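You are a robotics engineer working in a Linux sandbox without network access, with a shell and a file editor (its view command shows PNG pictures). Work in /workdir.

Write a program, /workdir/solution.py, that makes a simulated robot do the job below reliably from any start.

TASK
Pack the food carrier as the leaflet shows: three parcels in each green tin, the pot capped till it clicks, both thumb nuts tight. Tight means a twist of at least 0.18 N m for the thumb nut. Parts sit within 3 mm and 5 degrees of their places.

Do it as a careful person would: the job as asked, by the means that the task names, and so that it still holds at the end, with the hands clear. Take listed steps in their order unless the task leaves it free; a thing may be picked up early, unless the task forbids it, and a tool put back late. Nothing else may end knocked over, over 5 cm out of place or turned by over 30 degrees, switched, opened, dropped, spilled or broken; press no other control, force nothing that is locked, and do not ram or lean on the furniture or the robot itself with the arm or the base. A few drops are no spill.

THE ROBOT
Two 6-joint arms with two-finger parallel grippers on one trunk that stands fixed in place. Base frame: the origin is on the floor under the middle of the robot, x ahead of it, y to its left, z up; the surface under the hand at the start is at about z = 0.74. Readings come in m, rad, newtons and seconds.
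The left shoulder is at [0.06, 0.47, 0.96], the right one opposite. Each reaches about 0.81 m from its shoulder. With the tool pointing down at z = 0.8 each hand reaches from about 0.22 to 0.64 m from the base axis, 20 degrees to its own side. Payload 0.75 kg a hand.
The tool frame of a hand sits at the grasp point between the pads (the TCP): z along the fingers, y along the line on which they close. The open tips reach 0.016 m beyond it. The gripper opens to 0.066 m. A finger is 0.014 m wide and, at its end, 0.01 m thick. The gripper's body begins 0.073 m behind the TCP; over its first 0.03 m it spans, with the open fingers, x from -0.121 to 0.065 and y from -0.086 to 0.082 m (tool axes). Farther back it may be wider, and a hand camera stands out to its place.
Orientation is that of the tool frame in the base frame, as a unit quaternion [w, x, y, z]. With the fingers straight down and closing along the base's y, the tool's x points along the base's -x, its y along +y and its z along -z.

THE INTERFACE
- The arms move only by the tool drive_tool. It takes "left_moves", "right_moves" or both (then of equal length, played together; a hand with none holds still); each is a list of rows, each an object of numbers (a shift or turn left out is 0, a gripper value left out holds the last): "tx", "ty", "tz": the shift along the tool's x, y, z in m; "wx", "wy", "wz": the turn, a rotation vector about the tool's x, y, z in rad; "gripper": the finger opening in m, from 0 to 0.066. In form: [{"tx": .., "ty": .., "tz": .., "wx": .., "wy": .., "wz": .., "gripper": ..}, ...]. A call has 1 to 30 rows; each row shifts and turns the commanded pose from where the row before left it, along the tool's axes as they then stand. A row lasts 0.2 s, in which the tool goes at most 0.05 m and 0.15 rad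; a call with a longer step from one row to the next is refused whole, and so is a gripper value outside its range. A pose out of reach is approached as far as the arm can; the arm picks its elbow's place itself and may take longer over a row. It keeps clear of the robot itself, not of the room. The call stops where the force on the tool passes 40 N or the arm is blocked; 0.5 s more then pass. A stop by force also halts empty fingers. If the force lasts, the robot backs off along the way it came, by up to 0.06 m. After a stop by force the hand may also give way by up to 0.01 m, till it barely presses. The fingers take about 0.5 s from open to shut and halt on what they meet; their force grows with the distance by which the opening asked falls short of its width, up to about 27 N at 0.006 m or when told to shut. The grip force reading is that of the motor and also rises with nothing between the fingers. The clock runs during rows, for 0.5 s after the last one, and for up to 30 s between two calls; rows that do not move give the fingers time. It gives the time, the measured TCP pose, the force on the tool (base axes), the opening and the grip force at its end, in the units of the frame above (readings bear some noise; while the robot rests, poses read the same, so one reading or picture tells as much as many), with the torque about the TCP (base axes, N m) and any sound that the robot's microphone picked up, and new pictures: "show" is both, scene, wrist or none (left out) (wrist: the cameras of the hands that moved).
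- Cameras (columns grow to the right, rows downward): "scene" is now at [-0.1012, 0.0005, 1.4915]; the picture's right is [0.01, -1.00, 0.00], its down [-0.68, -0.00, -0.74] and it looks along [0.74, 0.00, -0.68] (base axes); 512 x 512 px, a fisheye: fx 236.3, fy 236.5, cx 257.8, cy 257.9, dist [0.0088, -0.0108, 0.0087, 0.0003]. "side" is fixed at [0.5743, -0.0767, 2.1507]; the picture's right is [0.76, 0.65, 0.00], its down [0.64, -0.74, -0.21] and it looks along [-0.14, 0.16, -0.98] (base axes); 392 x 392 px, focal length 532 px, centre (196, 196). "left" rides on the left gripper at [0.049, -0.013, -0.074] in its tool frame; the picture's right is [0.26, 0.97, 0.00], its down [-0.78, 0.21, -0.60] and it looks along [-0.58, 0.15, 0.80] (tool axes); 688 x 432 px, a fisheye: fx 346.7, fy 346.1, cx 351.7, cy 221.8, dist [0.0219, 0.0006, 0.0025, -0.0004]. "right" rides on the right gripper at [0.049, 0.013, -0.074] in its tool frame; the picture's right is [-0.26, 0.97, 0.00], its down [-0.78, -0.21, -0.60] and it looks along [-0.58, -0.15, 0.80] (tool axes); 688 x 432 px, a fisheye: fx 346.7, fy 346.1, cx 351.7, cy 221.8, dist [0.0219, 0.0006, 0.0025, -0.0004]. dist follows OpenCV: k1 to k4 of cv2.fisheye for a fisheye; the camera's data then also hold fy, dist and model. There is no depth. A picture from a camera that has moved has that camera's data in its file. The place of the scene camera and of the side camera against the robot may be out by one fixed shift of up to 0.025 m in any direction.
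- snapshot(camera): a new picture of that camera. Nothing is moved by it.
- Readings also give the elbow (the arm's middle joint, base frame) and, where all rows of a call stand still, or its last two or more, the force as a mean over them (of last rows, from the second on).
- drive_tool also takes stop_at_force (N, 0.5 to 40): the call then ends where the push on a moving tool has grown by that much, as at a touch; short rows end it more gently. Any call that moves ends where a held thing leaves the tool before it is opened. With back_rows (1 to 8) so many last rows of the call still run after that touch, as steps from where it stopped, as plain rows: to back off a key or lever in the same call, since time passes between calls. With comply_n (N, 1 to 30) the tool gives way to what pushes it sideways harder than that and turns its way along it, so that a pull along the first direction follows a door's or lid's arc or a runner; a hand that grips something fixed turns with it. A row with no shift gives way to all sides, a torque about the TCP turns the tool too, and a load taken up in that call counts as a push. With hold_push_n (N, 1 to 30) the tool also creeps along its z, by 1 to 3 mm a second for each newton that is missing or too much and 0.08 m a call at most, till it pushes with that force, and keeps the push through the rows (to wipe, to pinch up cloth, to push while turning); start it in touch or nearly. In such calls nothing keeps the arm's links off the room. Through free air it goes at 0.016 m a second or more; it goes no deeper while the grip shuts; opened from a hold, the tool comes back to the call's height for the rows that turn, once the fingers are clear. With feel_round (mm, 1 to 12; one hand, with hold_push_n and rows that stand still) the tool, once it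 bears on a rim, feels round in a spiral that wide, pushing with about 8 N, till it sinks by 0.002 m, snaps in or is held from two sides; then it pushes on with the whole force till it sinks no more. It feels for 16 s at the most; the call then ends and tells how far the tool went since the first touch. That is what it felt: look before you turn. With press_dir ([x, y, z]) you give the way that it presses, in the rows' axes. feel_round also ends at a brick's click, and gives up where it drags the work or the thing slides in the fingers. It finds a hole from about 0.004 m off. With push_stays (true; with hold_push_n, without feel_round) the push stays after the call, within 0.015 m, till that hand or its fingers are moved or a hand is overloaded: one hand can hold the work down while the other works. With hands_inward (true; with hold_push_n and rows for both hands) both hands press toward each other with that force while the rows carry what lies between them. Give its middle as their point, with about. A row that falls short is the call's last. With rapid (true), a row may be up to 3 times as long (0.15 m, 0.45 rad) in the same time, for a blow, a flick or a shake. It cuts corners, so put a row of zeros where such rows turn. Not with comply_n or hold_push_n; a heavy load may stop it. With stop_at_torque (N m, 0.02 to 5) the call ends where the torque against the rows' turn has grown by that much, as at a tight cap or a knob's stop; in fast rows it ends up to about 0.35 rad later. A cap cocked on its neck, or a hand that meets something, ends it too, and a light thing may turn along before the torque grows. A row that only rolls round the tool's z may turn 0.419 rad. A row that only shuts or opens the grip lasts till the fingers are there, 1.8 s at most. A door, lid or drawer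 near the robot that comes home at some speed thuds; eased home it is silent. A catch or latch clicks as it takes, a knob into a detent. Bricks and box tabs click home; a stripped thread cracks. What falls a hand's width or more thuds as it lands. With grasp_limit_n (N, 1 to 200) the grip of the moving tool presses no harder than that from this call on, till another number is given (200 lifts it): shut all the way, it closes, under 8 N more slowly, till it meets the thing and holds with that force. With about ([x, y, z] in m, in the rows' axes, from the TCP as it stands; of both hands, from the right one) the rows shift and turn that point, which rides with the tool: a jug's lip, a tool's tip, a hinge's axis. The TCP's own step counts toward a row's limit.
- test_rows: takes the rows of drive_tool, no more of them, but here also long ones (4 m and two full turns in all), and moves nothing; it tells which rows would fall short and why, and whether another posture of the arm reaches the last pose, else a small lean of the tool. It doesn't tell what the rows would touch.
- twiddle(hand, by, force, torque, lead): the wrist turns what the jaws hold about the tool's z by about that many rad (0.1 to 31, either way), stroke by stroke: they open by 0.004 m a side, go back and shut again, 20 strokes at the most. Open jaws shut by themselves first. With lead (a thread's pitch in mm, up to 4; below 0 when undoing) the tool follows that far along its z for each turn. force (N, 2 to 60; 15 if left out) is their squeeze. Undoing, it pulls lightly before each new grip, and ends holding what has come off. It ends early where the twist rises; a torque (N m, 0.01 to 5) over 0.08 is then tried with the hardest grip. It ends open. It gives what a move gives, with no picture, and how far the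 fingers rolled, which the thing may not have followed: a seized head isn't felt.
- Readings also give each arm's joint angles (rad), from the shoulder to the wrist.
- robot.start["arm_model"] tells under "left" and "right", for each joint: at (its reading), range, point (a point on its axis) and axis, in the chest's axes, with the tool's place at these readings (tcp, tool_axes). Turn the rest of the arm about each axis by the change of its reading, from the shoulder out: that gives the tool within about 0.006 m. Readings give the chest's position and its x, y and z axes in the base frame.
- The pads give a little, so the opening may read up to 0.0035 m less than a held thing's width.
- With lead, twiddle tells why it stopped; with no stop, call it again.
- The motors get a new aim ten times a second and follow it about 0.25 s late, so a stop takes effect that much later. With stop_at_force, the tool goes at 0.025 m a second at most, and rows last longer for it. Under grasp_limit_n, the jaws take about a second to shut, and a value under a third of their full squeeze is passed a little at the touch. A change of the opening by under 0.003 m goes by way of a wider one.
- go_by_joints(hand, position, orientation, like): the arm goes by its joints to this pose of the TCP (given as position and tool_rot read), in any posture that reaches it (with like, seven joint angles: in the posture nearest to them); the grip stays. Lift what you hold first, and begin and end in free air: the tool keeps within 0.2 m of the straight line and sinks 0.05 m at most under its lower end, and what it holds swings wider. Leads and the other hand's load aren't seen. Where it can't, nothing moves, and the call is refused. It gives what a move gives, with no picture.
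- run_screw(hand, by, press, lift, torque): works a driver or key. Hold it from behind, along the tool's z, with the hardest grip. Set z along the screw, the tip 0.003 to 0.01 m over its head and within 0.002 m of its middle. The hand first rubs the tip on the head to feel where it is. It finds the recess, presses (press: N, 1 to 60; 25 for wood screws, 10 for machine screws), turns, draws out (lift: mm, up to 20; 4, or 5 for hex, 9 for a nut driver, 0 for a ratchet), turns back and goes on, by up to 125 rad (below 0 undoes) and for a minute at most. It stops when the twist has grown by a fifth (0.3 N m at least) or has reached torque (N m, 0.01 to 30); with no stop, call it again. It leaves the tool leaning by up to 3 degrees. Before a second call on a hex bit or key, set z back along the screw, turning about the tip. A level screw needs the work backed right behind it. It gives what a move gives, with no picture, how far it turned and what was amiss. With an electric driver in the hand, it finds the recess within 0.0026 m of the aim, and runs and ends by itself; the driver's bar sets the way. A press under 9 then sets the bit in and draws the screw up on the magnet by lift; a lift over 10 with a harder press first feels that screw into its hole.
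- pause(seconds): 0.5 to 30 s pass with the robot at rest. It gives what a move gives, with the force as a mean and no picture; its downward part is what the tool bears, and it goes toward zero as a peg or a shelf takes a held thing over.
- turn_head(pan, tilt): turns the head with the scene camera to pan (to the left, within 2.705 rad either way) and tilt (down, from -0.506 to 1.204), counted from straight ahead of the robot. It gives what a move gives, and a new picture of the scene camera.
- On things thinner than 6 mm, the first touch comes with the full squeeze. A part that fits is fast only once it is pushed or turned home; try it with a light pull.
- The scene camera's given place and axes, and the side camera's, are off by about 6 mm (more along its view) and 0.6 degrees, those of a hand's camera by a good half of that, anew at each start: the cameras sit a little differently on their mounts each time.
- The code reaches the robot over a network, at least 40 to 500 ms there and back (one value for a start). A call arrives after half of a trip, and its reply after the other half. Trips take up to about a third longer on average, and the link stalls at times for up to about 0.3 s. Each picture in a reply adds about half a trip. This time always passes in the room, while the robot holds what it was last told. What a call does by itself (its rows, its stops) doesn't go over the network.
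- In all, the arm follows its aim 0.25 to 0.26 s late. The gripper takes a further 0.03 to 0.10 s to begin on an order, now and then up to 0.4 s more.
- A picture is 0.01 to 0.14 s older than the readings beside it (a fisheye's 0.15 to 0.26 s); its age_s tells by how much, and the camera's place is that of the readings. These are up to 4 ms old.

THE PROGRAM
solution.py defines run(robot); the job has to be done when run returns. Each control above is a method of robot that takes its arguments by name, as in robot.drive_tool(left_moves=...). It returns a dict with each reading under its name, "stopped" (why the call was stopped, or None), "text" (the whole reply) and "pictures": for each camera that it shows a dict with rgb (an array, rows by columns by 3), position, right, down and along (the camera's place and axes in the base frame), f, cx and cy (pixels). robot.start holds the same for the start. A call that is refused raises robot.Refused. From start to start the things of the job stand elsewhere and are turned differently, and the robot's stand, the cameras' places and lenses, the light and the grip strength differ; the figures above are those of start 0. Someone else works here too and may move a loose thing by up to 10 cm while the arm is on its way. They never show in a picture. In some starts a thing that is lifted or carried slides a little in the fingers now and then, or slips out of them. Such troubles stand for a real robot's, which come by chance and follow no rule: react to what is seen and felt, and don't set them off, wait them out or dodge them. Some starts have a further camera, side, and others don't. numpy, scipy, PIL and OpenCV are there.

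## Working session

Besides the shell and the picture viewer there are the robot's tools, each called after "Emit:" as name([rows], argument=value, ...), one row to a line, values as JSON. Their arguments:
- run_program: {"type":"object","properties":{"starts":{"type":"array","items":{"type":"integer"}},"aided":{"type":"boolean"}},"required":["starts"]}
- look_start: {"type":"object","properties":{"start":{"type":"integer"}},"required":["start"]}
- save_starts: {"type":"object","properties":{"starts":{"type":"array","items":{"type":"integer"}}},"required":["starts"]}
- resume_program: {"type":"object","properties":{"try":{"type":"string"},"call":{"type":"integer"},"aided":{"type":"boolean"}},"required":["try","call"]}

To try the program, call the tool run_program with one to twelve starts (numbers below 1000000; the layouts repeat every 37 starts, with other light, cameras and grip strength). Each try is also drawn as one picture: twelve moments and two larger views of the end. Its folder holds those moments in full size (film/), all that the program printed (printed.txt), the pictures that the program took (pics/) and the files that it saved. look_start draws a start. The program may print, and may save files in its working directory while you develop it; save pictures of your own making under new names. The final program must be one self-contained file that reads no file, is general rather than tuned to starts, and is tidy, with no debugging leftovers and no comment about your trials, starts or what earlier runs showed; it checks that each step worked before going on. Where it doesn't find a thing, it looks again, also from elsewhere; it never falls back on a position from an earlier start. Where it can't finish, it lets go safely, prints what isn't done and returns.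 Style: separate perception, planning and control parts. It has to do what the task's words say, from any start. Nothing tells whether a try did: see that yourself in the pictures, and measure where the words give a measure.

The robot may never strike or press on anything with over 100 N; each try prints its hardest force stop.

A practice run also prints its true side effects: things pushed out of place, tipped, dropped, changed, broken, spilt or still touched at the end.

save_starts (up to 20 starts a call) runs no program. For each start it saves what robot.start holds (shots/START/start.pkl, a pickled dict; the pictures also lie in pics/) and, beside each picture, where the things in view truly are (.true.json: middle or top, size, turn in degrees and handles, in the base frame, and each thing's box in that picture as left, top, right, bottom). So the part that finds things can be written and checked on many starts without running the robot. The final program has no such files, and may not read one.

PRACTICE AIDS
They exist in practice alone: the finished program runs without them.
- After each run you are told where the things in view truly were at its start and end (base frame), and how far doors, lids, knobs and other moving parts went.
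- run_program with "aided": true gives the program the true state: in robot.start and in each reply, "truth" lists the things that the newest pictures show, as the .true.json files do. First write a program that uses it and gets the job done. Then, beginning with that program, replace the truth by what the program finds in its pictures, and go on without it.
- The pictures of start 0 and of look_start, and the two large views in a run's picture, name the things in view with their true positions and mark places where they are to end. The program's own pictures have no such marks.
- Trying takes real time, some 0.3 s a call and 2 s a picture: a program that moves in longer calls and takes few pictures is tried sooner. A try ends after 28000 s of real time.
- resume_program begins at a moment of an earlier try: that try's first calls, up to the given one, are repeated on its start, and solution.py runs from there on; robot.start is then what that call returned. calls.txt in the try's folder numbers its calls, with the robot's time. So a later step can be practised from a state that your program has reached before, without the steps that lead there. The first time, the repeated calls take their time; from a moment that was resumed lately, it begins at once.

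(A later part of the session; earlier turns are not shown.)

```bash
cd /workdir; cat src/a_head.py src/b_dims.py src/m_arm.py; cat dev/hooks.py; cat bx.sh rs.py pv.py
```

```text
"""Packs the food carrier: tins, parcels, pot, cap, lid and thumb nuts, in the leaflet's order.

Poses are 4x4 matrices in the base frame; lengths are in m and angles in rad.
"""
import functools
import itertools
from dataclasses import dataclass, field

import cv2
import numpy as np
from scipy.signal import fftconvolve
from scipy.spatial.transform import Rotation

MM = 0.001
DEG = np.pi / 180
UP = np.array([0.0, 0.0, 1.0])


# ======================================================================================
# Geometry
# ======================================================================================

def turn(rotvec):
    """Rotation matrix of a rotation vector."""
    return cv2.Rodrigues(np.asarray(rotvec, float))[0]


def rotvec_of(matrix):
    skew = np.array([matrix[2, 1] - matrix[1, 2], matrix[0, 2] - matrix[2, 0], matrix[1, 0] - matrix[0, 1]]) / 2
    cosine, sine = (np.trace(matrix[:3, :3]) - 1) / 2, np.linalg.norm(skew) + 1e-15
    return skew * np.arctan2(sine, cosine) / sine if cosine > 0 else Rotation.from_matrix(matrix[:3, :3]).as_rotvec()


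def pose(position=(0, 0, 0), rotation=None):
    out = np.eye(4)
    out[:3, 3] = position
    if rotation is not None:
        out[:3, :3] = rotation
    return out


def upright(x, y, z, yaw=0.0):
    return pose((x, y, z), turn(UP * yaw))


def inverse(p):
    return pose(-p[:3, :3].T @ p[:3, 3], p[:3, :3].T)


def apply(p, points):
    return np.asarray(points, float) @ p[:3, :3].T + p[:3, 3]


def shifted(p, shift):
    return pose(p[:3, 3] + shift, p[:3, :3])


def raised(p, height):
    return shifted(p, UP * height)


def at_height(p, z):
    return raised(p, z - p[2, 3])


def nudged(p, step):
    """The pose shifted by step[:3] and turned about its own origin by step[3:], in the outer axes."""
    return pose(p[:3, 3] + step[:3], turn(step[3:]) @ p[:3, :3])


def difference(a, b):
    """The step that nudges pose b onto pose a."""
    return np.r_[a[:3, 3] - b[:3, 3], rotvec_of(a[:3, :3] @ b[:3, :3].T)]


def yaw_of(p):
    return np.arctan2(p[1, 0], p[0, 0])


def tilt_of(p):
    return np.arccos(min(1.0, abs(p[2, 2])))


def wrapped(angle, period=2 * np.pi):
    return (angle + period / 2) % period - period / 2


def unit(v):
    return v / (np.linalg.norm(v, axis=-1, keepdims=True) + 1e-12)


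def dot(a, b):
    return (a * b).sum(-1)


def flat_distance(a, b):
    return np.linalg.norm((np.asarray(a) - b)[..., :2], axis=-1)


def heading(angle):
    angle = np.asarray(angle, float)
    return np.stack([np.cos(angle), np.sin(angle), 0 * angle], -1)


def tool_down(position, yaw=0.0, pitch=0.0):
    """A tool pose with the fingers down; the hand's camera looks along the yaw, and a pitch swings the tips that way."""
    return pose(position, turn(UP * yaw) @ turn((0, -pitch, 0)) @ np.diag([-1.0, 1.0, -1.0]))


# ======================================================================================
# The parts. Each has its origin in the middle of its foot and its x along its length.
# ======================================================================================

TABLE_Z = 0.74


@dataclass
class Size:
    bead_r: float = 65.07 * MM
    bead_z: float = 35.58 * MM
    bead_t: float = 1.49 * MM
    lid_bead_r: float = 65.41 * MM
    lid_bead_z: float = 3.10 * MM
    lid_bead_t: float = 0.93 * MM
    rod_x: float = 79.04 * MM
    ear_r: float = 9.44 * MM
    hole_r: float = 4.57 * MM
    ear_z: float = 29.32 * MM
    lid_ear_z: float = 2.78 * MM
    rib_y: float = 17.36 * MM
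    rib_half: float = 1.83 * MM
    rib_z: float = 10.12 * MM
    plate_r: float = 69.64 * MM
    plate_z: float = 5.39 * MM
    tab_x: float = 91.65 * MM
    tab_y: float = 11.63 * MM
    rod_z: float = 137.80 * MM
    tip_r: float = 1.96 * MM
    lid_top_z: float = 12.00 * MM
    nut_r: float = 13.09 * MM
    nut_z: float = 14.37 * MM
    bore_r: float = 3.73 * MM
    cap_r: float = 27.52 * MM
    cap_z: float = 8.18 * MM
    pot_r: float = 24.49 * MM
    pot_z: float = 24.44 * MM
    mouth_r: float = 22.69 * MM
    handle_r: float = 5.73 * MM
    handle_z: float = 34.54 * MM
    parcel_x: float = 32.16 * MM
    parcel_y: float = 14.54 * MM
    parcel_z: float = 14.79 * MM
    parcel_slope: float = 5.62 * MM
    parcel_round: float = 3.78 * MM


S = Size()
TRAY_HALF_SIZE, TRAY_FLOOR_Z, TRAY_RIM_Z = np.array([100 * MM, 92.5 * MM]), TABLE_Z + 4 * MM, TABLE_Z + 10 * MM
LEAFLET_HALF_WIDTH, LEAFLET_HEIGHT, LEAFLET_LEAN = 0.21, 0.265, 30 * DEG
WIDEST_OPENING = 66 * MM
FIRST_TIER_Z, TIER_HEIGHT, TIN_FLOOR_Z, LANE_PITCH = 7 * MM, 38 * MM, 4.5 * MM, 35 * MM


# ======================================================================================
# Control: moving an arm
# ======================================================================================

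class Trouble(Exception):
    """A step did not go as planned."""


class Missing(Exception):
    """A part is nowhere to be seen."""


class Arm:
    """Moves one arm along true poses of its tool, and keeps what it last reported."""

    ROW_KEYS = ('tx', 'ty', 'tz', 'wx', 'wy', 'wz')
    ROW_SHIFT, ROW_TURN, MOST_ROWS = 28 * MM, 0.09, 30

    def __init__(self, robot, name):
        start = robot.start
        self.robot, self.name = robot, name
        chest = pose(start['chest position'], Rotation.from_matrix(np.array(start['chest axes']).T).as_matrix())
        self.chain = Chain(start['arm_model'][name], chest)
        self._read(start)
        self.camera = HandCamera(self.chain, start['pictures'][name], self.joints)
        self.aim, self.lead = self.joints, np.zeros(6)

    def _read(self, reply):
        joints = np.array(reply[f'{self.name}_joint angles'])[self.chain.used]
        tool, jacobian = self.chain.forward(joints)
        self.joints = joints + np.linalg.pinv(jacobian[:3]) @ (reply[f'{self.name}_position'] - tool[:3, 3])
        self.opening, self.squeeze = reply[f'{self.name}_grip_width'], reply[f'{self.name}_finger_force']
        self.stopped, self.text = reply.get('stopped'), reply.get('text', '')
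        self.force = np.array(reply[f'{self.name}_force'])  #dev

    @property
    def pose(self):
        return self.chain.true_forward(self.joints)[0]

    @property
    def aimed(self):
        return self.chain.true_forward(self.aim)[0]

    def rebase(self):
        """From now on, moves are counted from where the tool has got to."""
        self.aim = self.joints

    def _spaced(self, leg, pace):
        """The poses of a leg, one a row, with a gentle start and stop."""
        steps = [difference(b, a) for a, b in zip(leg, leg[1:])]
        way = np.r_[0, np.cumsum([max(np.linalg.norm(step[:3]) / self.ROW_SHIFT, np.linalg.norm(step[3:]) / self.ROW_TURN, 1e-6) for step in steps])]
        shares = np.linspace(0, 1, int(np.ceil(way[-1] / pace)) + 1)[1:]
        places = np.interp(way[-1] * shares * (0.3 + 0.7 * shares * (3 - 2 * shares)), way, np.arange(len(leg)))
        return [nudged(leg[k], steps[k] * (place - k)) for place in places for k in [min(int(place), len(steps) - 1)]]

    def _command(self, joints, lead):
        """The pose to ask for. Friction makes each joint trail, the shoulder more the farther the arm reaches."""
        reach = flat_distance(self.chain.forward(joints)[0][:3, 3], self.chain.shoulder)
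        return self.chain.forward(joints + lead * np.array([0.1, 0.1 + 1.35 * reach, 0.4, 0.08, 0.2, 0.12]) * DEG)[0]

    def _rows(self, legs, pace):
        """The rows for these legs, each a list of poses, and the aim and lead that they leave."""
        rows, aim, lead, tool = [], self.aim, self.lead, self.aimed
        command = self._command(aim, lead)
        for leg in legs:
            for tool in self._spaced([tool, *leg], pace):
                joints = self.chain.solve(tool, aim)
                if joints is None or np.abs(joints - aim).max() > 0.45 * max(pace, 1):
                    raise Trouble(f'the {self.name} arm has no smooth way there')
                aim, lead = joints, np.clip(lead + (joints - aim) / (0.05 * DEG), -1, 1)
                step = inverse(command) @ self._command(aim, lead)
                command = command @ step
                rows.append(dict(zip(self.ROW_KEYS, map(float, np.r_[step[:3, 3], rotvec_of(step)]))))
        return rows, aim, lead

    def reaches(self, *legs):
        """Whether the robot says that it can follow these legs."""
        try:
            rows = self._rows(legs, 1.0)[0]
            rows = self._rows(legs, max(1.0, len(rows) / (self.MOST_ROWS - 2 * len(legs))))[0]
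        except Trouble:
            return False
        reply = self.robot.test_rows(**{f'{self.name}_moves': rows})
        note('test', reply['text'][:200] if 'every row is in reach' not in reply['text'] else 'ok')  #dev
        return 'every row is in reach' in reply['text']

    def _drive(self, rows, **options):
        for first in range(0, len(rows), self.MOST_ROWS):
            self._read(self.robot.drive_tool(**{f'{self.name}_moves': rows[first:first + self.MOST_ROWS]}, **options))
            note_move(self)  #dev
            if self.stopped:
                self.rebase()
                break

    def follow(self, *legs, pace=1.0, opening=None, **options):
        rows, self.aim, self.lead = self._rows(legs, pace)
        if opening is not None:
            rows[0]['gripper'] = opening
        self._drive(rows + [{}], **options)

    def move(self, *goals, **options):
        self.follow(*([goal] for goal in goals), **options)

    def hold_still(self):
        """Takes new readings at rest, and counts further moves from there."""
        self._drive([{}])
        self.rebase()

    def grip(self, opening, **options):
        self._drive([{'gripper': opening}, {}], **options)

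    def look(self):
        rgb = self.robot.snapshot(camera=self.name)['pictures'][self.name]['rgb']
        picture = Picture(self.camera, rgb, self.joints, self.opening)
        note_picture(picture)  #dev
        return picture

# ---- development hooks
import pickle, io, base64, zlib, time, traceback
np.set_printoptions(precision=1,suppress=True,linewidth=220)
class Dev: robot=None; lines=[]; pictures=[]; base=0; saves={}; t0=0
class Logged:
    def __init__(s,robot): s._r=robot; s.start=robot.start; s.Refused=robot.Refused; s.log=[('start',{},robot.start)]
    def __getattr__(s,name):
        f=getattr(s._r,name)
        def g(**kw):
            r=f(**kw); s.log.append((name,kw,{k:v for k,v in r.items() if k!='pictures'})); return r
        return g
def calls(): return Dev.base+len(Dev.robot.log)-1 if Dev.robot else 0
def note(*a): Dev.lines.append(f'{calls():3d} '+' '.join(f'{x:.2f}' if isinstance(x,float) else str(x) for x in a))
def md(d): return np.asarray(d)/([MM]*3+[DEG]*3)
def note_move(a):
    t=Dev.robot.log[-1][2]; extra=[k+'='+str(v) for k,v in t.items() if 'sound' in k and v]
    note(' ',a.name[0],'p',a.pose[:3,3]*1e3,'e',md(difference(a.pose,a.aimed)),'F',a.force,'w',a.opening*1e3,a.stopped or '',*extra)
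def note_picture(p): p.i=calls(); p.marks=[]; p.state=[]; Dev.pictures.append(p)
def note_fit(*sightings):
    for s in sightings:
        if getattr(s.picture,'state',None) is not None and s.thing: s.picture.state.append((s.thing.kind.name,s.thing.pose.copy()))
        if hasattr(s.picture,'marks'): s.picture.marks.append((s.picture.project(apply(s.placed,s.points)),(s.weights>0.25)&(np.abs(s.misses())<1.5),s.visible))
def truth_of(kind,near):
    names={'carrier frame':FRAME,'ribbed tin':GREEN_TIN,'sauce tin':SAUCE_TIN,'carrier lid':LID,'steamed leaf parcel':PARCEL,'chilli paste pot':POT,'pot cap':CAP,'thumb nut':NUT}
    T=[r['truth'] for n,k,r in Dev.robot.log if r.get('truth')]
    c=[t for t in (T[-1] if T else []) if names.get(t['name']) is kind and np.linalg.norm(np.subtract(t['centre'],near))<0.09]
    return min(c,key=lambda t:np.linalg.norm(np.subtract(t['centre'],near))) if c else None
def note_thing(tag,th,*more):
    c=apply(th.pose,(0,0,th.kind.height/2)); t=truth_of(th.kind,c)
    e='' if t is None else f"err {(c-t['centre'])*1e3} yaw {wrapped(yaw_of(th.pose)/DEG-t['yaw'],180):.1f} truetilt {t['tilt']}"
    note(tag,th.kind.name,th.position*1e3,f'yaw {yaw_of(th.pose)/DEG:.1f} tilt {tilt_of(th.pose)/DEG:.1f}',e,*more)
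class Saver(pickle.Pickler):
    def persistent_id(s,o):
        if isinstance(o,type) and globals().get(o.__name__) is o and o.__module__==Dev.__module__: return ('g',o.__name__)
        if isinstance(o,Kind): return ('k',o.name)
        if isinstance(o,Logged): return ('r','')
        if isinstance(o,Picture): return ('n','')
    def reducer_override(s,o):
        if type(o).__module__==Dev.__module__ and not isinstance(o,type) and hasattr(o,'__dict__'): return object.__new__,(type(o),),o.__dict__
        return NotImplemented
class Loader(pickle.Unpickler):
    def persistent_load(s,p): return {'g':lambda:globals()[p[1]],'k':lambda:[k for k in KINDS if k.name==p[1]][0],'r':lambda:Dev.robot,'n':lambda:None}[p[0]]()
def frozen(o):
    b=io.BytesIO(); Saver(b).dump(o); return b.getvalue()
def thawed(b): return Loader(io.BytesIO(b)).load()
def checkpoint(name,job):
    Dev.saves[calls()]=(name,frozen(job)); note('== checkpoint',name,'t',Dev.robot.log[-1][2].get('time_s',''),'cpu',time.process_time()-Dev.t0)
def dump():
    open('notes.txt','w').write('\n'.join(Dev.lines)+'\n')
    pics=[dict(i=p.i,h='left' if p.camera.chain.shoulder[1]>0 else 'right',jpg=cv2.imencode('.png',p.rgb)[1].tobytes(),joints=p.joints,opening=p.opening,marks=p.marks,state=p.state,white=p.white) for p in Dev.pictures]
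    pickle.dump(dict(pics=pics,saves=Dev.saves,log=[(n,k,{a:b for a,b in r.items() if a!='pictures'}) for n,k,r in Dev.robot.log],base=Dev.base),open('log.pkl','wb'))
real_run=globals().get('run')
def run(robot):
    Dev.robot=Logged(robot); Dev.t0=time.process_time()
    try: (globals().get('body') or real_run)(Dev.robot)
    except Exception: note(traceback.format_exc()); print(calls(),[l for l in Dev.lines if 'checkpoint' in l][-1:],traceback.format_exc().splitlines()[-1])
    finally: dump()
#!/bin/bash
cd /workdir; cat src/a_head.py src/b_dims.py src/k_chain.py src/c_pictures.py src/d_outlines.py src/e_fit.py src/f_detect.py src/g_*.py $(ls src/l_*.py src/m_*.py src/n_*.py 2>/dev/null) dev/hooks.py "$@" > solution.py; python3 -c "import ast;ast.parse(open('/workdir/solution.py').read())"
#!/usr/bin/env python3
# rs.py run:call [body file] : builds solution.py to resume from that checkpoint
import sys,pickle,base64,zlib,subprocess
run,call=sys.argv[1].split(':'); r,s=run.split('_'); D=pickle.load(open(f'/workdir/runs/{int(r):03d}_start{s}/log.pkl','rb'))
if call not in map(str,D['saves']): print({k:v[0] for k,v in D['saves'].items()}); sys.exit()
blob=base64.b64encode(zlib.compress(D['saves'][int(call)][1])).decode()
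body=open(sys.argv[2]).read() if len(sys.argv)>2 else 'def resumed(job): job.work()\n'
open('/tmp/res.py','w').write(f"\nDev.base={call}\ndef body(robot): resumed(thawed(zlib.decompress(base64.b64decode('{blob}'))))\n"+body)
subprocess.run(['/workdir/bx.sh','/tmp/res.py']); print(D['saves'][int(call)][0])
#!/usr/bin/env python3
# pv.py cols scale [crop=x0,y0,x1,y1] [raw] run:i,i,i ...
import sys,pickle,cv2,numpy as np,os,glob
cols,sc=int(sys.argv[1]),float(sys.argv[2]); crop=None; raw=False; ims=[]
if os.path.exists('v/a.png'): os.remove('v/a.png')
for a in sys.argv[3:]:
    if a.startswith('crop='): crop=[int(x) for x in a[5:].split(',')]; continue
    if a=='raw': raw=True; continue
    run,idx=a.split(':'); r,s=run.split('_'); D=pickle.load(open(glob.glob(f'runs/{int(r):03d}_start{s}')[0]+'/log.pkl','rb'))
    for i in idx.split(','):
        p=min(D['pics'],key=lambda p:abs(p['i']-int(i)))
        im=cv2.imdecode(np.frombuffer(p['jpg'],np.uint8),1); im=np.clip(im/p['white']*125,0,255).astype(np.uint8)[...,::-1]
        x0,y0,x1,y1=crop or (0,0,688,432); im=cv2.resize(np.ascontiguousarray(im[y0:y1,x0:x1]),None,fx=sc,fy=sc,interpolation=cv2.INTER_CUBIC if sc>1 else cv2.INTER_AREA)
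        for uv,ok,vis in ([] if raw else p['marks']):
            for u,o,v in zip(uv,ok,vis):
                if np.abs(u).max()<3000: cv2.circle(im,tuple(int(z) for z in (u-(x0,y0)+.5)*sc*4-2),5,(0,255,0) if o else (0,0,255) if v else (255,120,0),-1,shift=2)
        cv2.putText(im,f"{run}:{p['i']}",(4,14),0,.5,(255,0,255)); ims.append(im)
H=max(i.shape[0] for i in ims);W=max(i.shape[1] for i in ims); ims=[np.pad(i,((0,H-i.shape[0]),(0,W-i.shape[1]),(0,0))) for i in ims]
while len(ims)%cols: ims.append(ims[0]*0)
cv2.imwrite('v/a.png',np.vstack([np.hstack(ims[i:i+cols]) for i in range(0,len(ims),cols)]))
```

```bash
cd /workdir; cat src/c_pictures.py src/d_outlines.py src/e_fit.py
```

```text
# ======================================================================================
# Perception: pictures
# ======================================================================================

class Lens:
    """A fisheye lens."""

    def __init__(self, data):
        self.focal = np.array([data['f'], data.get('fy', data['f'])])
        self.centre = np.array([data['cx'], data['cy']])
        self.dist = np.array(data['dist'], float)
        self.size = np.array(data['rgb'].shape[1::-1])

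    @property
    def all_rays(self):
        coarse = self.rays(np.stack(np.meshgrid(*(np.arange(3.5, n, 8) for n in self.size)), -1))
        return cv2.resize(coarse, tuple(self.size))

    def stretch(self, angle):
        (k1, k2, k3, k4), square = self.dist, angle * angle
        return 1 + square * (k1 + square * (k2 + square * (k3 + square * k4)))

    def pixels(self, points):
        radius = np.hypot(points[..., 0], points[..., 1]) + 1e-12
        angle = np.minimum(np.arctan2(radius, points[..., 2]), 1.6)
        return self.centre + self.focal * points[..., :2] * (angle * self.stretch(angle) / radius)[..., None]

    def rays(self, pixels):
        flat = (pixels - self.centre) / self.focal
        radius = angle = np.linalg.norm(flat, axis=-1, keepdims=True) + 1e-12
        for _ in range(5):
            angle = radius / self.stretch(angle)
        return np.concatenate([flat * np.sin(angle) / radius, np.cos(angle)], -1)


class HandCamera:
    """The camera on one hand, with all that has to be learnt before its pictures can be measured."""

    def __init__(self, chain, data, joints):
        self.chain, self.lens = chain, Lens(data)
        axes = Rotation.from_matrix(np.array([data['right'], data['down'], data['along']]).T).as_matrix()
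        self.mount = Estimate(inverse(chain.forward(joints)[0]) @ pose(data['position'], axes), [3 * MM] * 3 + [0.35 * DEG] * 3)
        self.table_colours = []


class Picture:
    """A hand camera's picture, in colours balanced so that the table is a neutral grey of 1."""

    CHANNELS = {'bright': (1 / 3, 1 / 3, 1 / 3), 'dark': (-1 / 3, -1 / 3, -1 / 3), 'navy': (0, -1, 1), 'not navy': (0, 1, -1),
                'leaf': (0.43, 0.43, -1.07), 'brass': (0.7, 0.6, -1), 'red': (1, -1, 0), 'not blue': (0, 0, -1)}

    def __init__(self, camera, rgb, joints, opening):
        self.camera, self.lens, self.joints, self.opening = camera, camera.lens, joints, opening
        self.wobble = Estimate(pose(), [0.25 * MM] * 3 + [0.05 * DEG] * 3)
        self._arm_state = (None, None)
        self.rgb = np.ascontiguousarray(rgb)
        self.white = self._table_colour()
        self.blocked = self._black_things()

    def _table_colour(self):
        """The exposure comes from this picture, the colour cast from all of this camera's."""
        grid = np.stack(np.meshgrid(*(np.arange(0, n, 6) for n in self.lens.size)), -1).reshape(-1, 2)
        spots, colours = self.on_plane(grid, TABLE_Z), self.rgb[grid[:, 1], grid[:, 0]] + 1.0
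        likely = (spots[:, 0] > 0.2) & (spots[:, 0] < 0.7) & (np.abs(spots[:, 1]) < 0.6)
        likely &= (colours.min(1) > 55) & (colours.max(1) < 1.45 * colours.min(1))
        known = self.camera.table_colours
        if likely.sum() > 300:
            logs = np.log(colours[likely])
            mode = np.median(logs, 0)
            for _ in range(4):
                off = logs - mode
                closeness = np.exp(-off.var(1) / 0.03 ** 2 - (off.mean(1) / 0.25) ** 2)
                mode = closeness @ logs / closeness.sum()
            known.append(np.exp(mode))
            usual = np.median(known, 0)
            return usual * np.clip(np.exp(mode).mean() / usual.mean(), 0.75, 1.3)
        return np.median(known, 0) if known else np.full(3, 128.0)

    def _black_things(self):
        """Where the fingers hide what lies behind them."""
        colour = self.colours(1.5)
        top, low = colour.max(2), colour.min(2)
        rays = self.lens.all_rays @ self.camera.mount.pose[:3, :3].T
        black = ((top < 0.5) & (top - low < 0.05 + 0.15 * top) & (rays[..., 0] < -0.39 * rays[..., 2])).astype(np.uint8)
        black = cv2.morphologyEx(black, cv2.MORPH_OPEN, np.ones((5, 5), np.uint8))
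        black[[0, -1]] = black[:, [0, -1]] = 1
        return cv2.dilate(black, np.ones((7, 7), np.uint8)) > 0

    def colours(self, blur=0.7):
        return cv2.GaussianBlur(self.rgb.astype(np.float32), (0, 0), blur) / self.white.astype(np.float32)

    def arm_state(self):
        """The tool's true pose and the arm's Jacobian."""
        chain = self.camera.chain
        key = chain.offsets.angles.tobytes() + chain.base.pose.tobytes()
        if self._arm_state[0] != key:
            self._arm_state = (key, chain.true_forward(self.joints))
        return self._arm_state[1]

    @property
    def tool(self):
        return nudged(self.arm_state()[0], self.wobble.error())

    @property
    def eye(self):
        return self.tool @ self.camera.mount.pose

    def project(self, points):
        return self.lens.pixels(apply(inverse(self.eye), points))

    def size_of(self, length, point):
        """How many pixels a length spans at this point."""
        return length * self.lens.focal[0] / np.linalg.norm(point - self.eye[:3, 3])

    def looks_down_on(self, point):
        way = point - self.eye[:3, 3]
        return np.hypot(way[0], way[1]) < -1.5 * way[2]

    def on_plane(self, pixels, z):
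        eye = self.eye
        rays = self.lens.rays(np.asarray(pixels, float)) @ eye[:3, :3].T
        return eye[:3, 3] + rays * ((z - eye[2, 3]) / np.minimum(rays[..., 2:], -1e-3))

    def sample(self, pixels):
        """Balanced colours at these pixels, and whether each can be seen."""
        colours = cv2.remap(self.rgb, pixels.astype(np.float32), None, cv2.INTER_LINEAR) / self.white
        return np.minimum(colours, 255 / self.white.max()), self.clear(pixels)

    def hide(self, points):
        """Marks what lies behind the body that these points span as hidden."""
        hull = cv2.convexHull(np.rint(self.project(points)).astype(np.int32))
        mask = cv2.fillConvexPoly(np.zeros(self.blocked.shape, np.uint8), hull, 1)
        self.blocked = self.blocked | (cv2.dilate(mask, np.ones((7, 7), np.uint8)) > 0)

    def clear(self, pixels):
        spots = np.clip(np.rint(pixels), 0, self.lens.size - 1).astype(int)
        return ~self.blocked[spots[..., 1], spots[..., 0]]


# ======================================================================================
# Perception: the outlines that the parts show to a camera
# ======================================================================================

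@dataclass
class Curve:
    """An edge of a part. Seen from the camera, the channel is higher on the left of the tangents."""
    name: str
    points: np.ndarray
    tangents: np.ndarray
    channel: str
    contrast: float
    reach: float = 1.0

    def only(self, keep):
        return Curve(self.name, self.points[keep], self.tangents[keep], self.channel, self.contrast, self.reach)


def circle(radius, z, count, x=0.0):
    angles = (np.arange(count) + 0.5) * 2 * np.pi / count
    return heading(angles) * radius + (x, 0, z), heading(angles + np.pi / 2)


def segment(start, end, count):
    return np.linspace(start, end, count), np.tile(unit(np.subtract(end, start)), (count, 1))


def joined(*pieces):
    return tuple(np.vstack(part) for part in zip(*pieces))


def flanks(points, tangents, radius, eye):
    """The two outlines of a tube: the one on its right, and the one on its left, which runs backward."""
    side = unit(np.cross(tangents, eye - points)) * radius
    return (points + side, tangents), (points - side, -tangents)


def silhouette(cloud, eye, count):
    """The outline of a convex body that is given by points on it."""
    ahead = unit(cloud.mean(0) - eye)
    right = unit(np.cross(ahead, (0.3, 1.0, 0.0)))
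    rays = cloud - eye
    flat = rays @ np.array([right, np.cross(right, ahead)]).T / (rays @ ahead)[:, None]
    order = cv2.convexHull((flat * 1000).astype(np.float32), returnPoints=False)[:, 0]
    order = np.r_[order, order[0]]
    way = np.r_[0, np.cumsum(np.linalg.norm(np.diff(flat[order], axis=0), axis=1))]

    def along(shares):
        return np.stack([np.interp(shares % 1 * way[-1], way, cloud[order, c]) for c in range(3)], -1)

    shares = np.arange(count) / count
    return along(shares), unit(along(shares + 0.3 / count) - along(shares - 0.3 / count))


def hidden_by_drum(points, eye, radius, top, x=0.0):
    """Whether an upright cylinder with this top stands between the points and the eye."""
    shares = np.clip((top - points[:, 2]) / (eye[2] - points[:, 2]), 0, 1)
    way = points[:, None] + (eye - points)[:, None] * (shares[:, None] * np.linspace(0.2, 1, 8))[..., None]
    return (np.hypot(way[..., 0] - x, way[..., 1]) < radius).any(1) & (shares > 0)


def rim_curves(eye, radius, z, thickness):
    """The two edges of a rolled navy rim, which the picture's blur widens."""
    outer, inner = flanks(*circle(radius, z, 90), np.hypot(thickness, 0.0035 * np.linalg.norm(eye)), eye)
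    return [Curve('rim', *inner, 'navy', 0.12), Curve('rim outside', *outer, 'navy', 0.08, 2.5 * MM)]


def ear_curves(eye, z, rim_r, rim_z):
    curves = []
    for x in (-S.rod_x, S.rod_x):
        points, tangents = circle(S.hole_r, z, 14, x)
        for curve in (Curve('ear', *circle(S.ear_r, z, 28, x), 'bright', 0.1, 3 * MM), Curve('hole', points, -tangents, 'bright', 0.1, 2 * MM)):
            free = np.abs(curve.points[:, 0]) > S.rod_x - 5.5 * MM
            curves.append(curve.only(free & ~hidden_by_drum(curve.points, eye, rim_r + 1.5 * MM, rim_z)))
    return curves


def tin_outline(eye):
    return rim_curves(eye, S.bead_r, S.bead_z, S.bead_t) + ear_curves(eye, S.ear_z, S.bead_r + S.bead_t, S.bead_z + S.bead_t)


def ribbed_tin_outline(eye):
    """Seen from the side, each rib shows a dark flank below its bright crest."""
    curves, side = tin_outline(eye), np.sign(eye[1])
    if abs(eye[1]) > 0.45 * eye[2]:
        for y in (-S.rib_y, S.rib_y):
            edge = y + side * S.rib_half
            curves.append(Curve('rib', *segment((50 * MM * side, edge, S.rib_z), (-50 * MM * side, edge, S.rib_z), 30), 'bright', 0.12, 3 * MM))
    return curves


def lid_outline(eye):
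    bar = flanks(*segment((-25 * MM, 0, S.handle_z), (25 * MM, 0, S.handle_z), 25), S.handle_r, eye)
    return [*rim_curves(eye, S.lid_bead_r, S.lid_bead_z, S.lid_bead_t), Curve('handle', *joined(*bar), 'dark', 0.25),
            *ear_curves(eye, S.lid_ear_z, S.lid_bead_r + S.lid_bead_t, S.lid_bead_z + S.lid_bead_t)]


def frame_outline(eye):
    plate = Curve('rim', *circle(S.plate_r, S.plate_z, 90), 'bright', 0.1)
    curves = [plate.only(np.abs(plate.points[:, 1]) > S.tab_y + 3 * MM)]
    near, far, y, z = S.plate_r + 3 * MM, S.tab_x, S.tab_y, S.plate_z
    tab = joined(segment((near, -y, z), (far - 2 * MM, -y, z), 7), segment((far, 2 * MM - y, z), (far, y - 2 * MM, z), 7),
                 segment((far - 2 * MM, y, z), (near, y, z), 7))
    for side in (-1, 1):
        curves.append(Curve('tab', *(part * (side, side, 1) for part in tab), 'bright', 0.1, 4 * MM))
        curves.append(Curve('tip', *circle(S.tip_r, S.rod_z, 14, side * S.rod_x), 'bright', 0.15, 2 * MM))
    return curves


def nut_outline(eye):
    points, tangents = circle(S.bore_r, S.nut_z, 12)
    return [Curve('rim', *circle(S.nut_r, S.nut_z, 48), 'brass', 0.2), Curve('bore', points, -tangents, 'bright', 0.2, 2 * MM)]


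def cap_outline(eye):
    return [Curve('rim', *circle(S.cap_r, S.cap_z, 60), 'red', 0.2)]


def pot_outline(eye):
    """The inner edge of the pot's pale rim."""
    return [Curve('rim', *circle(S.mouth_r, S.pot_z, 60), 'not blue', 0.15)]


def parcel_outline(eye):
    """A parcel is a pillow: full in the middle, thinner at its ends."""
    along, angle = np.meshgrid(np.sin(np.linspace(-1, 1, 11) * np.pi / 2), (np.arange(16) + 0.5) * np.pi / 8)
    across = np.sign(np.cos(angle)) * (S.parcel_y - S.parcel_round) + S.parcel_round * np.cos(angle)
    cloud = np.stack([along * S.parcel_x, across, (S.parcel_z - S.parcel_slope * along ** 4) * (1 + np.sin(angle)) / 2], -1)
    return [Curve('rim', *silhouette(cloud.reshape(-1, 3), eye, 64), 'leaf', 0.13)]


# One finger's tip edge and the two edges that run back from it, in the tool's axes with y counted from the pad.
FINGER_EDGES = np.array([(13.9, 14.1, -12.0), (8.9, 0.1, 15.9), (-1.2, -0.1, 15.2), (-17.7, 4.4, -30.0)]) * MM


def finger_outline(opening):
    corners = FINGER_EDGES + (0, opening / 2, 0)
    points, tangents = joined(*(segment(a + (b - a) * margin, b - (b - a) * margin, 10)
                                for a, b, margin in zip(corners, corners[1:], (0.08, 0.22, 0.08))))
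    mirror = np.array([1, -1, 1])
    return [Curve('finger', *joined((points, tangents), (points * mirror, -tangents * mirror)), 'dark', 0.25)]


# ======================================================================================
# Perception: fitting outlines to pictures
# ======================================================================================

ON_TABLE = np.array([30 * MM, 30 * MM, 0.3 * MM, 0.1 * DEG, 0.1 * DEG, 30 * DEG])
ON_TABLE_OR_TRAY = np.array([30 * MM, 30 * MM, 3 * MM, 0.1 * DEG, 0.1 * DEG, 30 * DEG])
ROUGHLY_ON_TABLE = np.array([30 * MM, 30 * MM, 20 * MM, 4 * DEG, 4 * DEG, 30 * DEG])


class Thing(Estimate):
    """A part, and where it is believed to be."""

    def __init__(self, kind, expected, spread=ON_TABLE):
        super().__init__(expected, spread)
        self.kind = kind

    @property
    def position(self):
        return self.pose[:3, 3]

    def curves(self, picture, names=None):
        eye = apply(inverse(self.pose), picture.eye[:3, 3])
        return [c for c in self.kind.outline(eye) if len(c.points) and (names is None or c.name in names)]


class Group(Estimate):
    """Things that move as one, about a pivot."""

    def __init__(self, things, pivot, spread):
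        super().__init__(pose(pivot), spread)
        self.members = [(thing, inverse(self.pose) @ thing.pose) for thing in things]

    def move(self, step):
        super().move(step)
        for thing, offset in self.members:
            thing.pose = self.pose @ offset


def edge_profiles(picture, placed, curve, steps):
    """The fall of the curve's channel across it, at these steps along its normals in the picture."""
    spots = picture.project(apply(placed, curve.points))
    ahead = unit(picture.project(apply(placed, curve.points + curve.tangents * 0.1 * MM)) - spots)
    normals = ahead[:, ::-1] * (-1, 1)
    wide = np.r_[steps[0] - 1, steps[0] - 0.5, steps, steps[-1] + 0.5, steps[-1] + 1]
    colours, clear = picture.sample(spots[:, None] + normals[:, None] * wide[None, :, None])
    values = colours @ np.array(Picture.CHANNELS[curve.channel])
    if curve.channel == 'dark':
        return spots, normals, (values[:, :-4] - values[:, 4:]) * (values[:, :-4] > -0.6) / (0.5 - values[:, :-4])
    return spots, normals, np.where(clear[:, 2:-2], values[:, :-4] - values[:, 4:], np.nan)


class Sighting:
    """The edges of a thing as one picture shows them. Without a thing, those of the camera's own fingers."""

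    EDGE_NOISE, EDGE_BIAS = 0.6, 0.3

    def __init__(self, picture, thing=None, names=None, group=None):
        self.picture, self.thing, self.names, self.group = picture, thing, names, group

    @property
    def placed(self):
        return self.thing.pose if self.thing else self.picture.tool

    def measure(self, reach):
        """Looks for each edge up to so many pixels from where it should be."""
        picture, placed = self.picture, self.placed
        curves = self.thing.curves(picture, self.names) if self.thing else finger_outline(picture.opening)
        found = []
        for group, curve in enumerate(curves):
            span = min(reach, max(2.0, picture.size_of(curve.reach, apply(placed, curve.points[0]))))
            steps = np.arange(-np.ceil(span) - 1, np.ceil(span) + 1.1, 0.5)
            spots, normals, falls = edge_profiles(picture, placed, curve, steps)
            rows, visible = np.arange(len(spots)), np.isfinite(falls[:, len(steps) // 2])
            best = 2 + np.argmax(np.nan_to_num(falls * (1 - 0.4 * (steps / (span + 1)) ** 2))[:, 2:-2], 1)
            around = np.stack([falls[rows, best + k] for k in (-2, 0, 2)])
            low, peak, high = np.nan_to_num(around)
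            good = np.isfinite(around).all(0) & (peak > curve.contrast / 2) & (peak >= low) & (peak >= high)
            offsets = steps[best] + np.clip((high - low) / (2 * (2 * peak - low - high) + 1e-9), -0.5, 0.5)
            weights = good * np.clip(peak / curve.contrast, 0, 1) ** 2
            found.append((curve.points, spots + normals * offsets[:, None], normals, weights, visible,
                          np.full(len(rows), group), np.full(len(rows), curve.name)))
        self.points, self.spots, self.normals, self.weights, self.visible, self.groups, self.labels = (np.concatenate(f) for f in zip(*found))

    def misses(self):
        """How many pixels each edge should lie outside of where it was seen."""
        return ((self.picture.project(apply(self.placed, self.points)) - self.spots) * self.normals).sum(1)

    def support(self, *names, within=1.5):
        """The share of these edges that fit, among all of them and among those in view."""
        chosen = np.isin(self.labels, names or ('rim',))
        fitting = (chosen & (self.weights > 0.25) & (np.abs(self.misses()) < within)).sum()
        return fitting / max(chosen.sum(), 1), fitting / max((chosen & self.visible).sum(), 1)

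    def verdict(self):
        """1 if the picture shows the thing where it is believed to be, -1 if it shows that it isn't there, else 0."""
        self.measure(3)
        of_all, of_visible = self.support(within=2.0)
        if of_all > 0.4 and of_visible > 0.65:
            return 1
        return -1 if of_visible < 0.35 and self.visible[self.labels == 'rim'].mean() > 0.6 else 0

    def equations(self, tolerance):
        """The normal equations for a step of the thing; each curve may look a little fat or thin as a whole."""
        picture, placed = self.picture, self.placed
        points = apply(placed, self.points)
        pixels = picture.project(points[:, None] + np.eye(4, 3) * 1e-5)
        slopes = ((pixels[:, :3] - pixels[:, 3:]) * self.normals[:, None]).sum(2) / 1e-5
        misses = ((pixels[:, 3] - self.spots) * self.normals).sum(1)
        weights = self.weights / (1 + (misses / tolerance) ** 2) ** 2 / (self.EDGE_NOISE * max(1, tolerance / 2)) ** 2
        rows = np.c_[slopes, np.cross(points - placed[:3, 3], slopes), misses]
        normal = rows.T @ (rows * weights[:, None])
        for group in np.unique(self.groups):
            share = weights * (self.groups == group)
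            normal -= np.outer(share @ rows, share @ rows) / (share.sum() + self.EDGE_BIAS ** -2)
        return normal[:6, :6], normal[:6, 6]

    def links(self):
        """For each estimate that matters here, the step of the thing that would look like its own step."""
        picture, origin = self.picture, self.placed[:3, 3]
        tool, jacobian = picture.arm_state()

        def seen_from(pivot):
            matrix = -np.eye(6)
            matrix[:3, 3:] = np.cross(np.eye(3), origin - pivot)
            return matrix

        links = [(picture.camera.mount, seen_from(picture.eye[:3, 3]) @ np.kron(np.eye(2), tool[:3, :3]))]
        if self.thing:
            at_tool = seen_from(tool[:3, 3])
            chain = picture.camera.chain
            links += [(self.thing, np.eye(6)), (picture.wobble, at_tool), (chain.offsets, at_tool @ jacobian), (chain.base, seen_from(chain.shoulder))]
        if self.group:
            links.append((self.group, -seen_from(self.group.pose[:3, 3])))
        return links


def adjust(sightings, free, tolerance, rounds=3):
    """Moves the free estimates so that the measured edges fit. Returns their remaining uncertainty."""
    place = {id(estimate): slice(6 * k, 6 * k + 6) for k, estimate in enumerate(free)}
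    trust = np.concatenate([estimate.spread for estimate in free]) ** -2.0
    for _ in range(rounds):
        matrix, slope = np.diag(trust), trust * np.concatenate([estimate.error() for estimate in free])
        for sighting in sightings:
            normal, pull = sighting.equations(tolerance)
            links = [(place[id(estimate)], link) for estimate, link in sighting.links() if id(estimate) in place]
            for rows, left in links:
                slope[rows] += left.T @ pull
                for columns, right in links:
                    matrix[rows, columns] += left.T @ normal @ right
        step = -np.linalg.solve(matrix, slope)
        for estimate in free:
            estimate.move(step[place[id(estimate)]])
    return np.sqrt(np.diag(np.linalg.inv(matrix))).reshape(-1, 6)


def fit(sightings, free, reaches=(10, 5, 3, 3)):
    """Measures and adjusts in turn, looking less and less far."""
    for reach in reaches:
        for sighting in sightings:
            sighting.measure(reach)
        doubt = adjust(sightings, free, max(1.2, reach * 0.6) if reach > 3 else 1.2)
    return doubt


def find_yaw(thing, pictures):
    """Turns a round thing to where its ears or tabs show best. Returns how well they stand out."""
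    angles = np.arange(0, np.pi, 2 * DEG)
    scores, counts = np.zeros(len(angles)), np.zeros(len(angles))
    for picture in pictures:
        eye = picture.eye[:3, 3]
        for k, angle in enumerate(angles):
            placed = thing.pose @ upright(0, 0, 0, angle)
            curves = [c for c in thing.kind.outline(apply(inverse(placed), eye)) if c.name in thing.kind.yaw_marks]
            merged = Curve('', *joined(*((c.points, c.tangents) for c in curves)), 'bright', 0.1)
            falls = edge_profiles(picture, placed, merged, np.arange(-1, 1.1, 0.5))[2].mean(1)
            scores[k] += np.nansum(np.tanh(falls / merged.contrast))
            counts[k] += np.isfinite(falls).sum()
    scores /= counts + 20
    thing.pose = thing.expected = thing.pose @ upright(0, 0, 0, angles[np.argmax(scores)])
    return scores.max()
```

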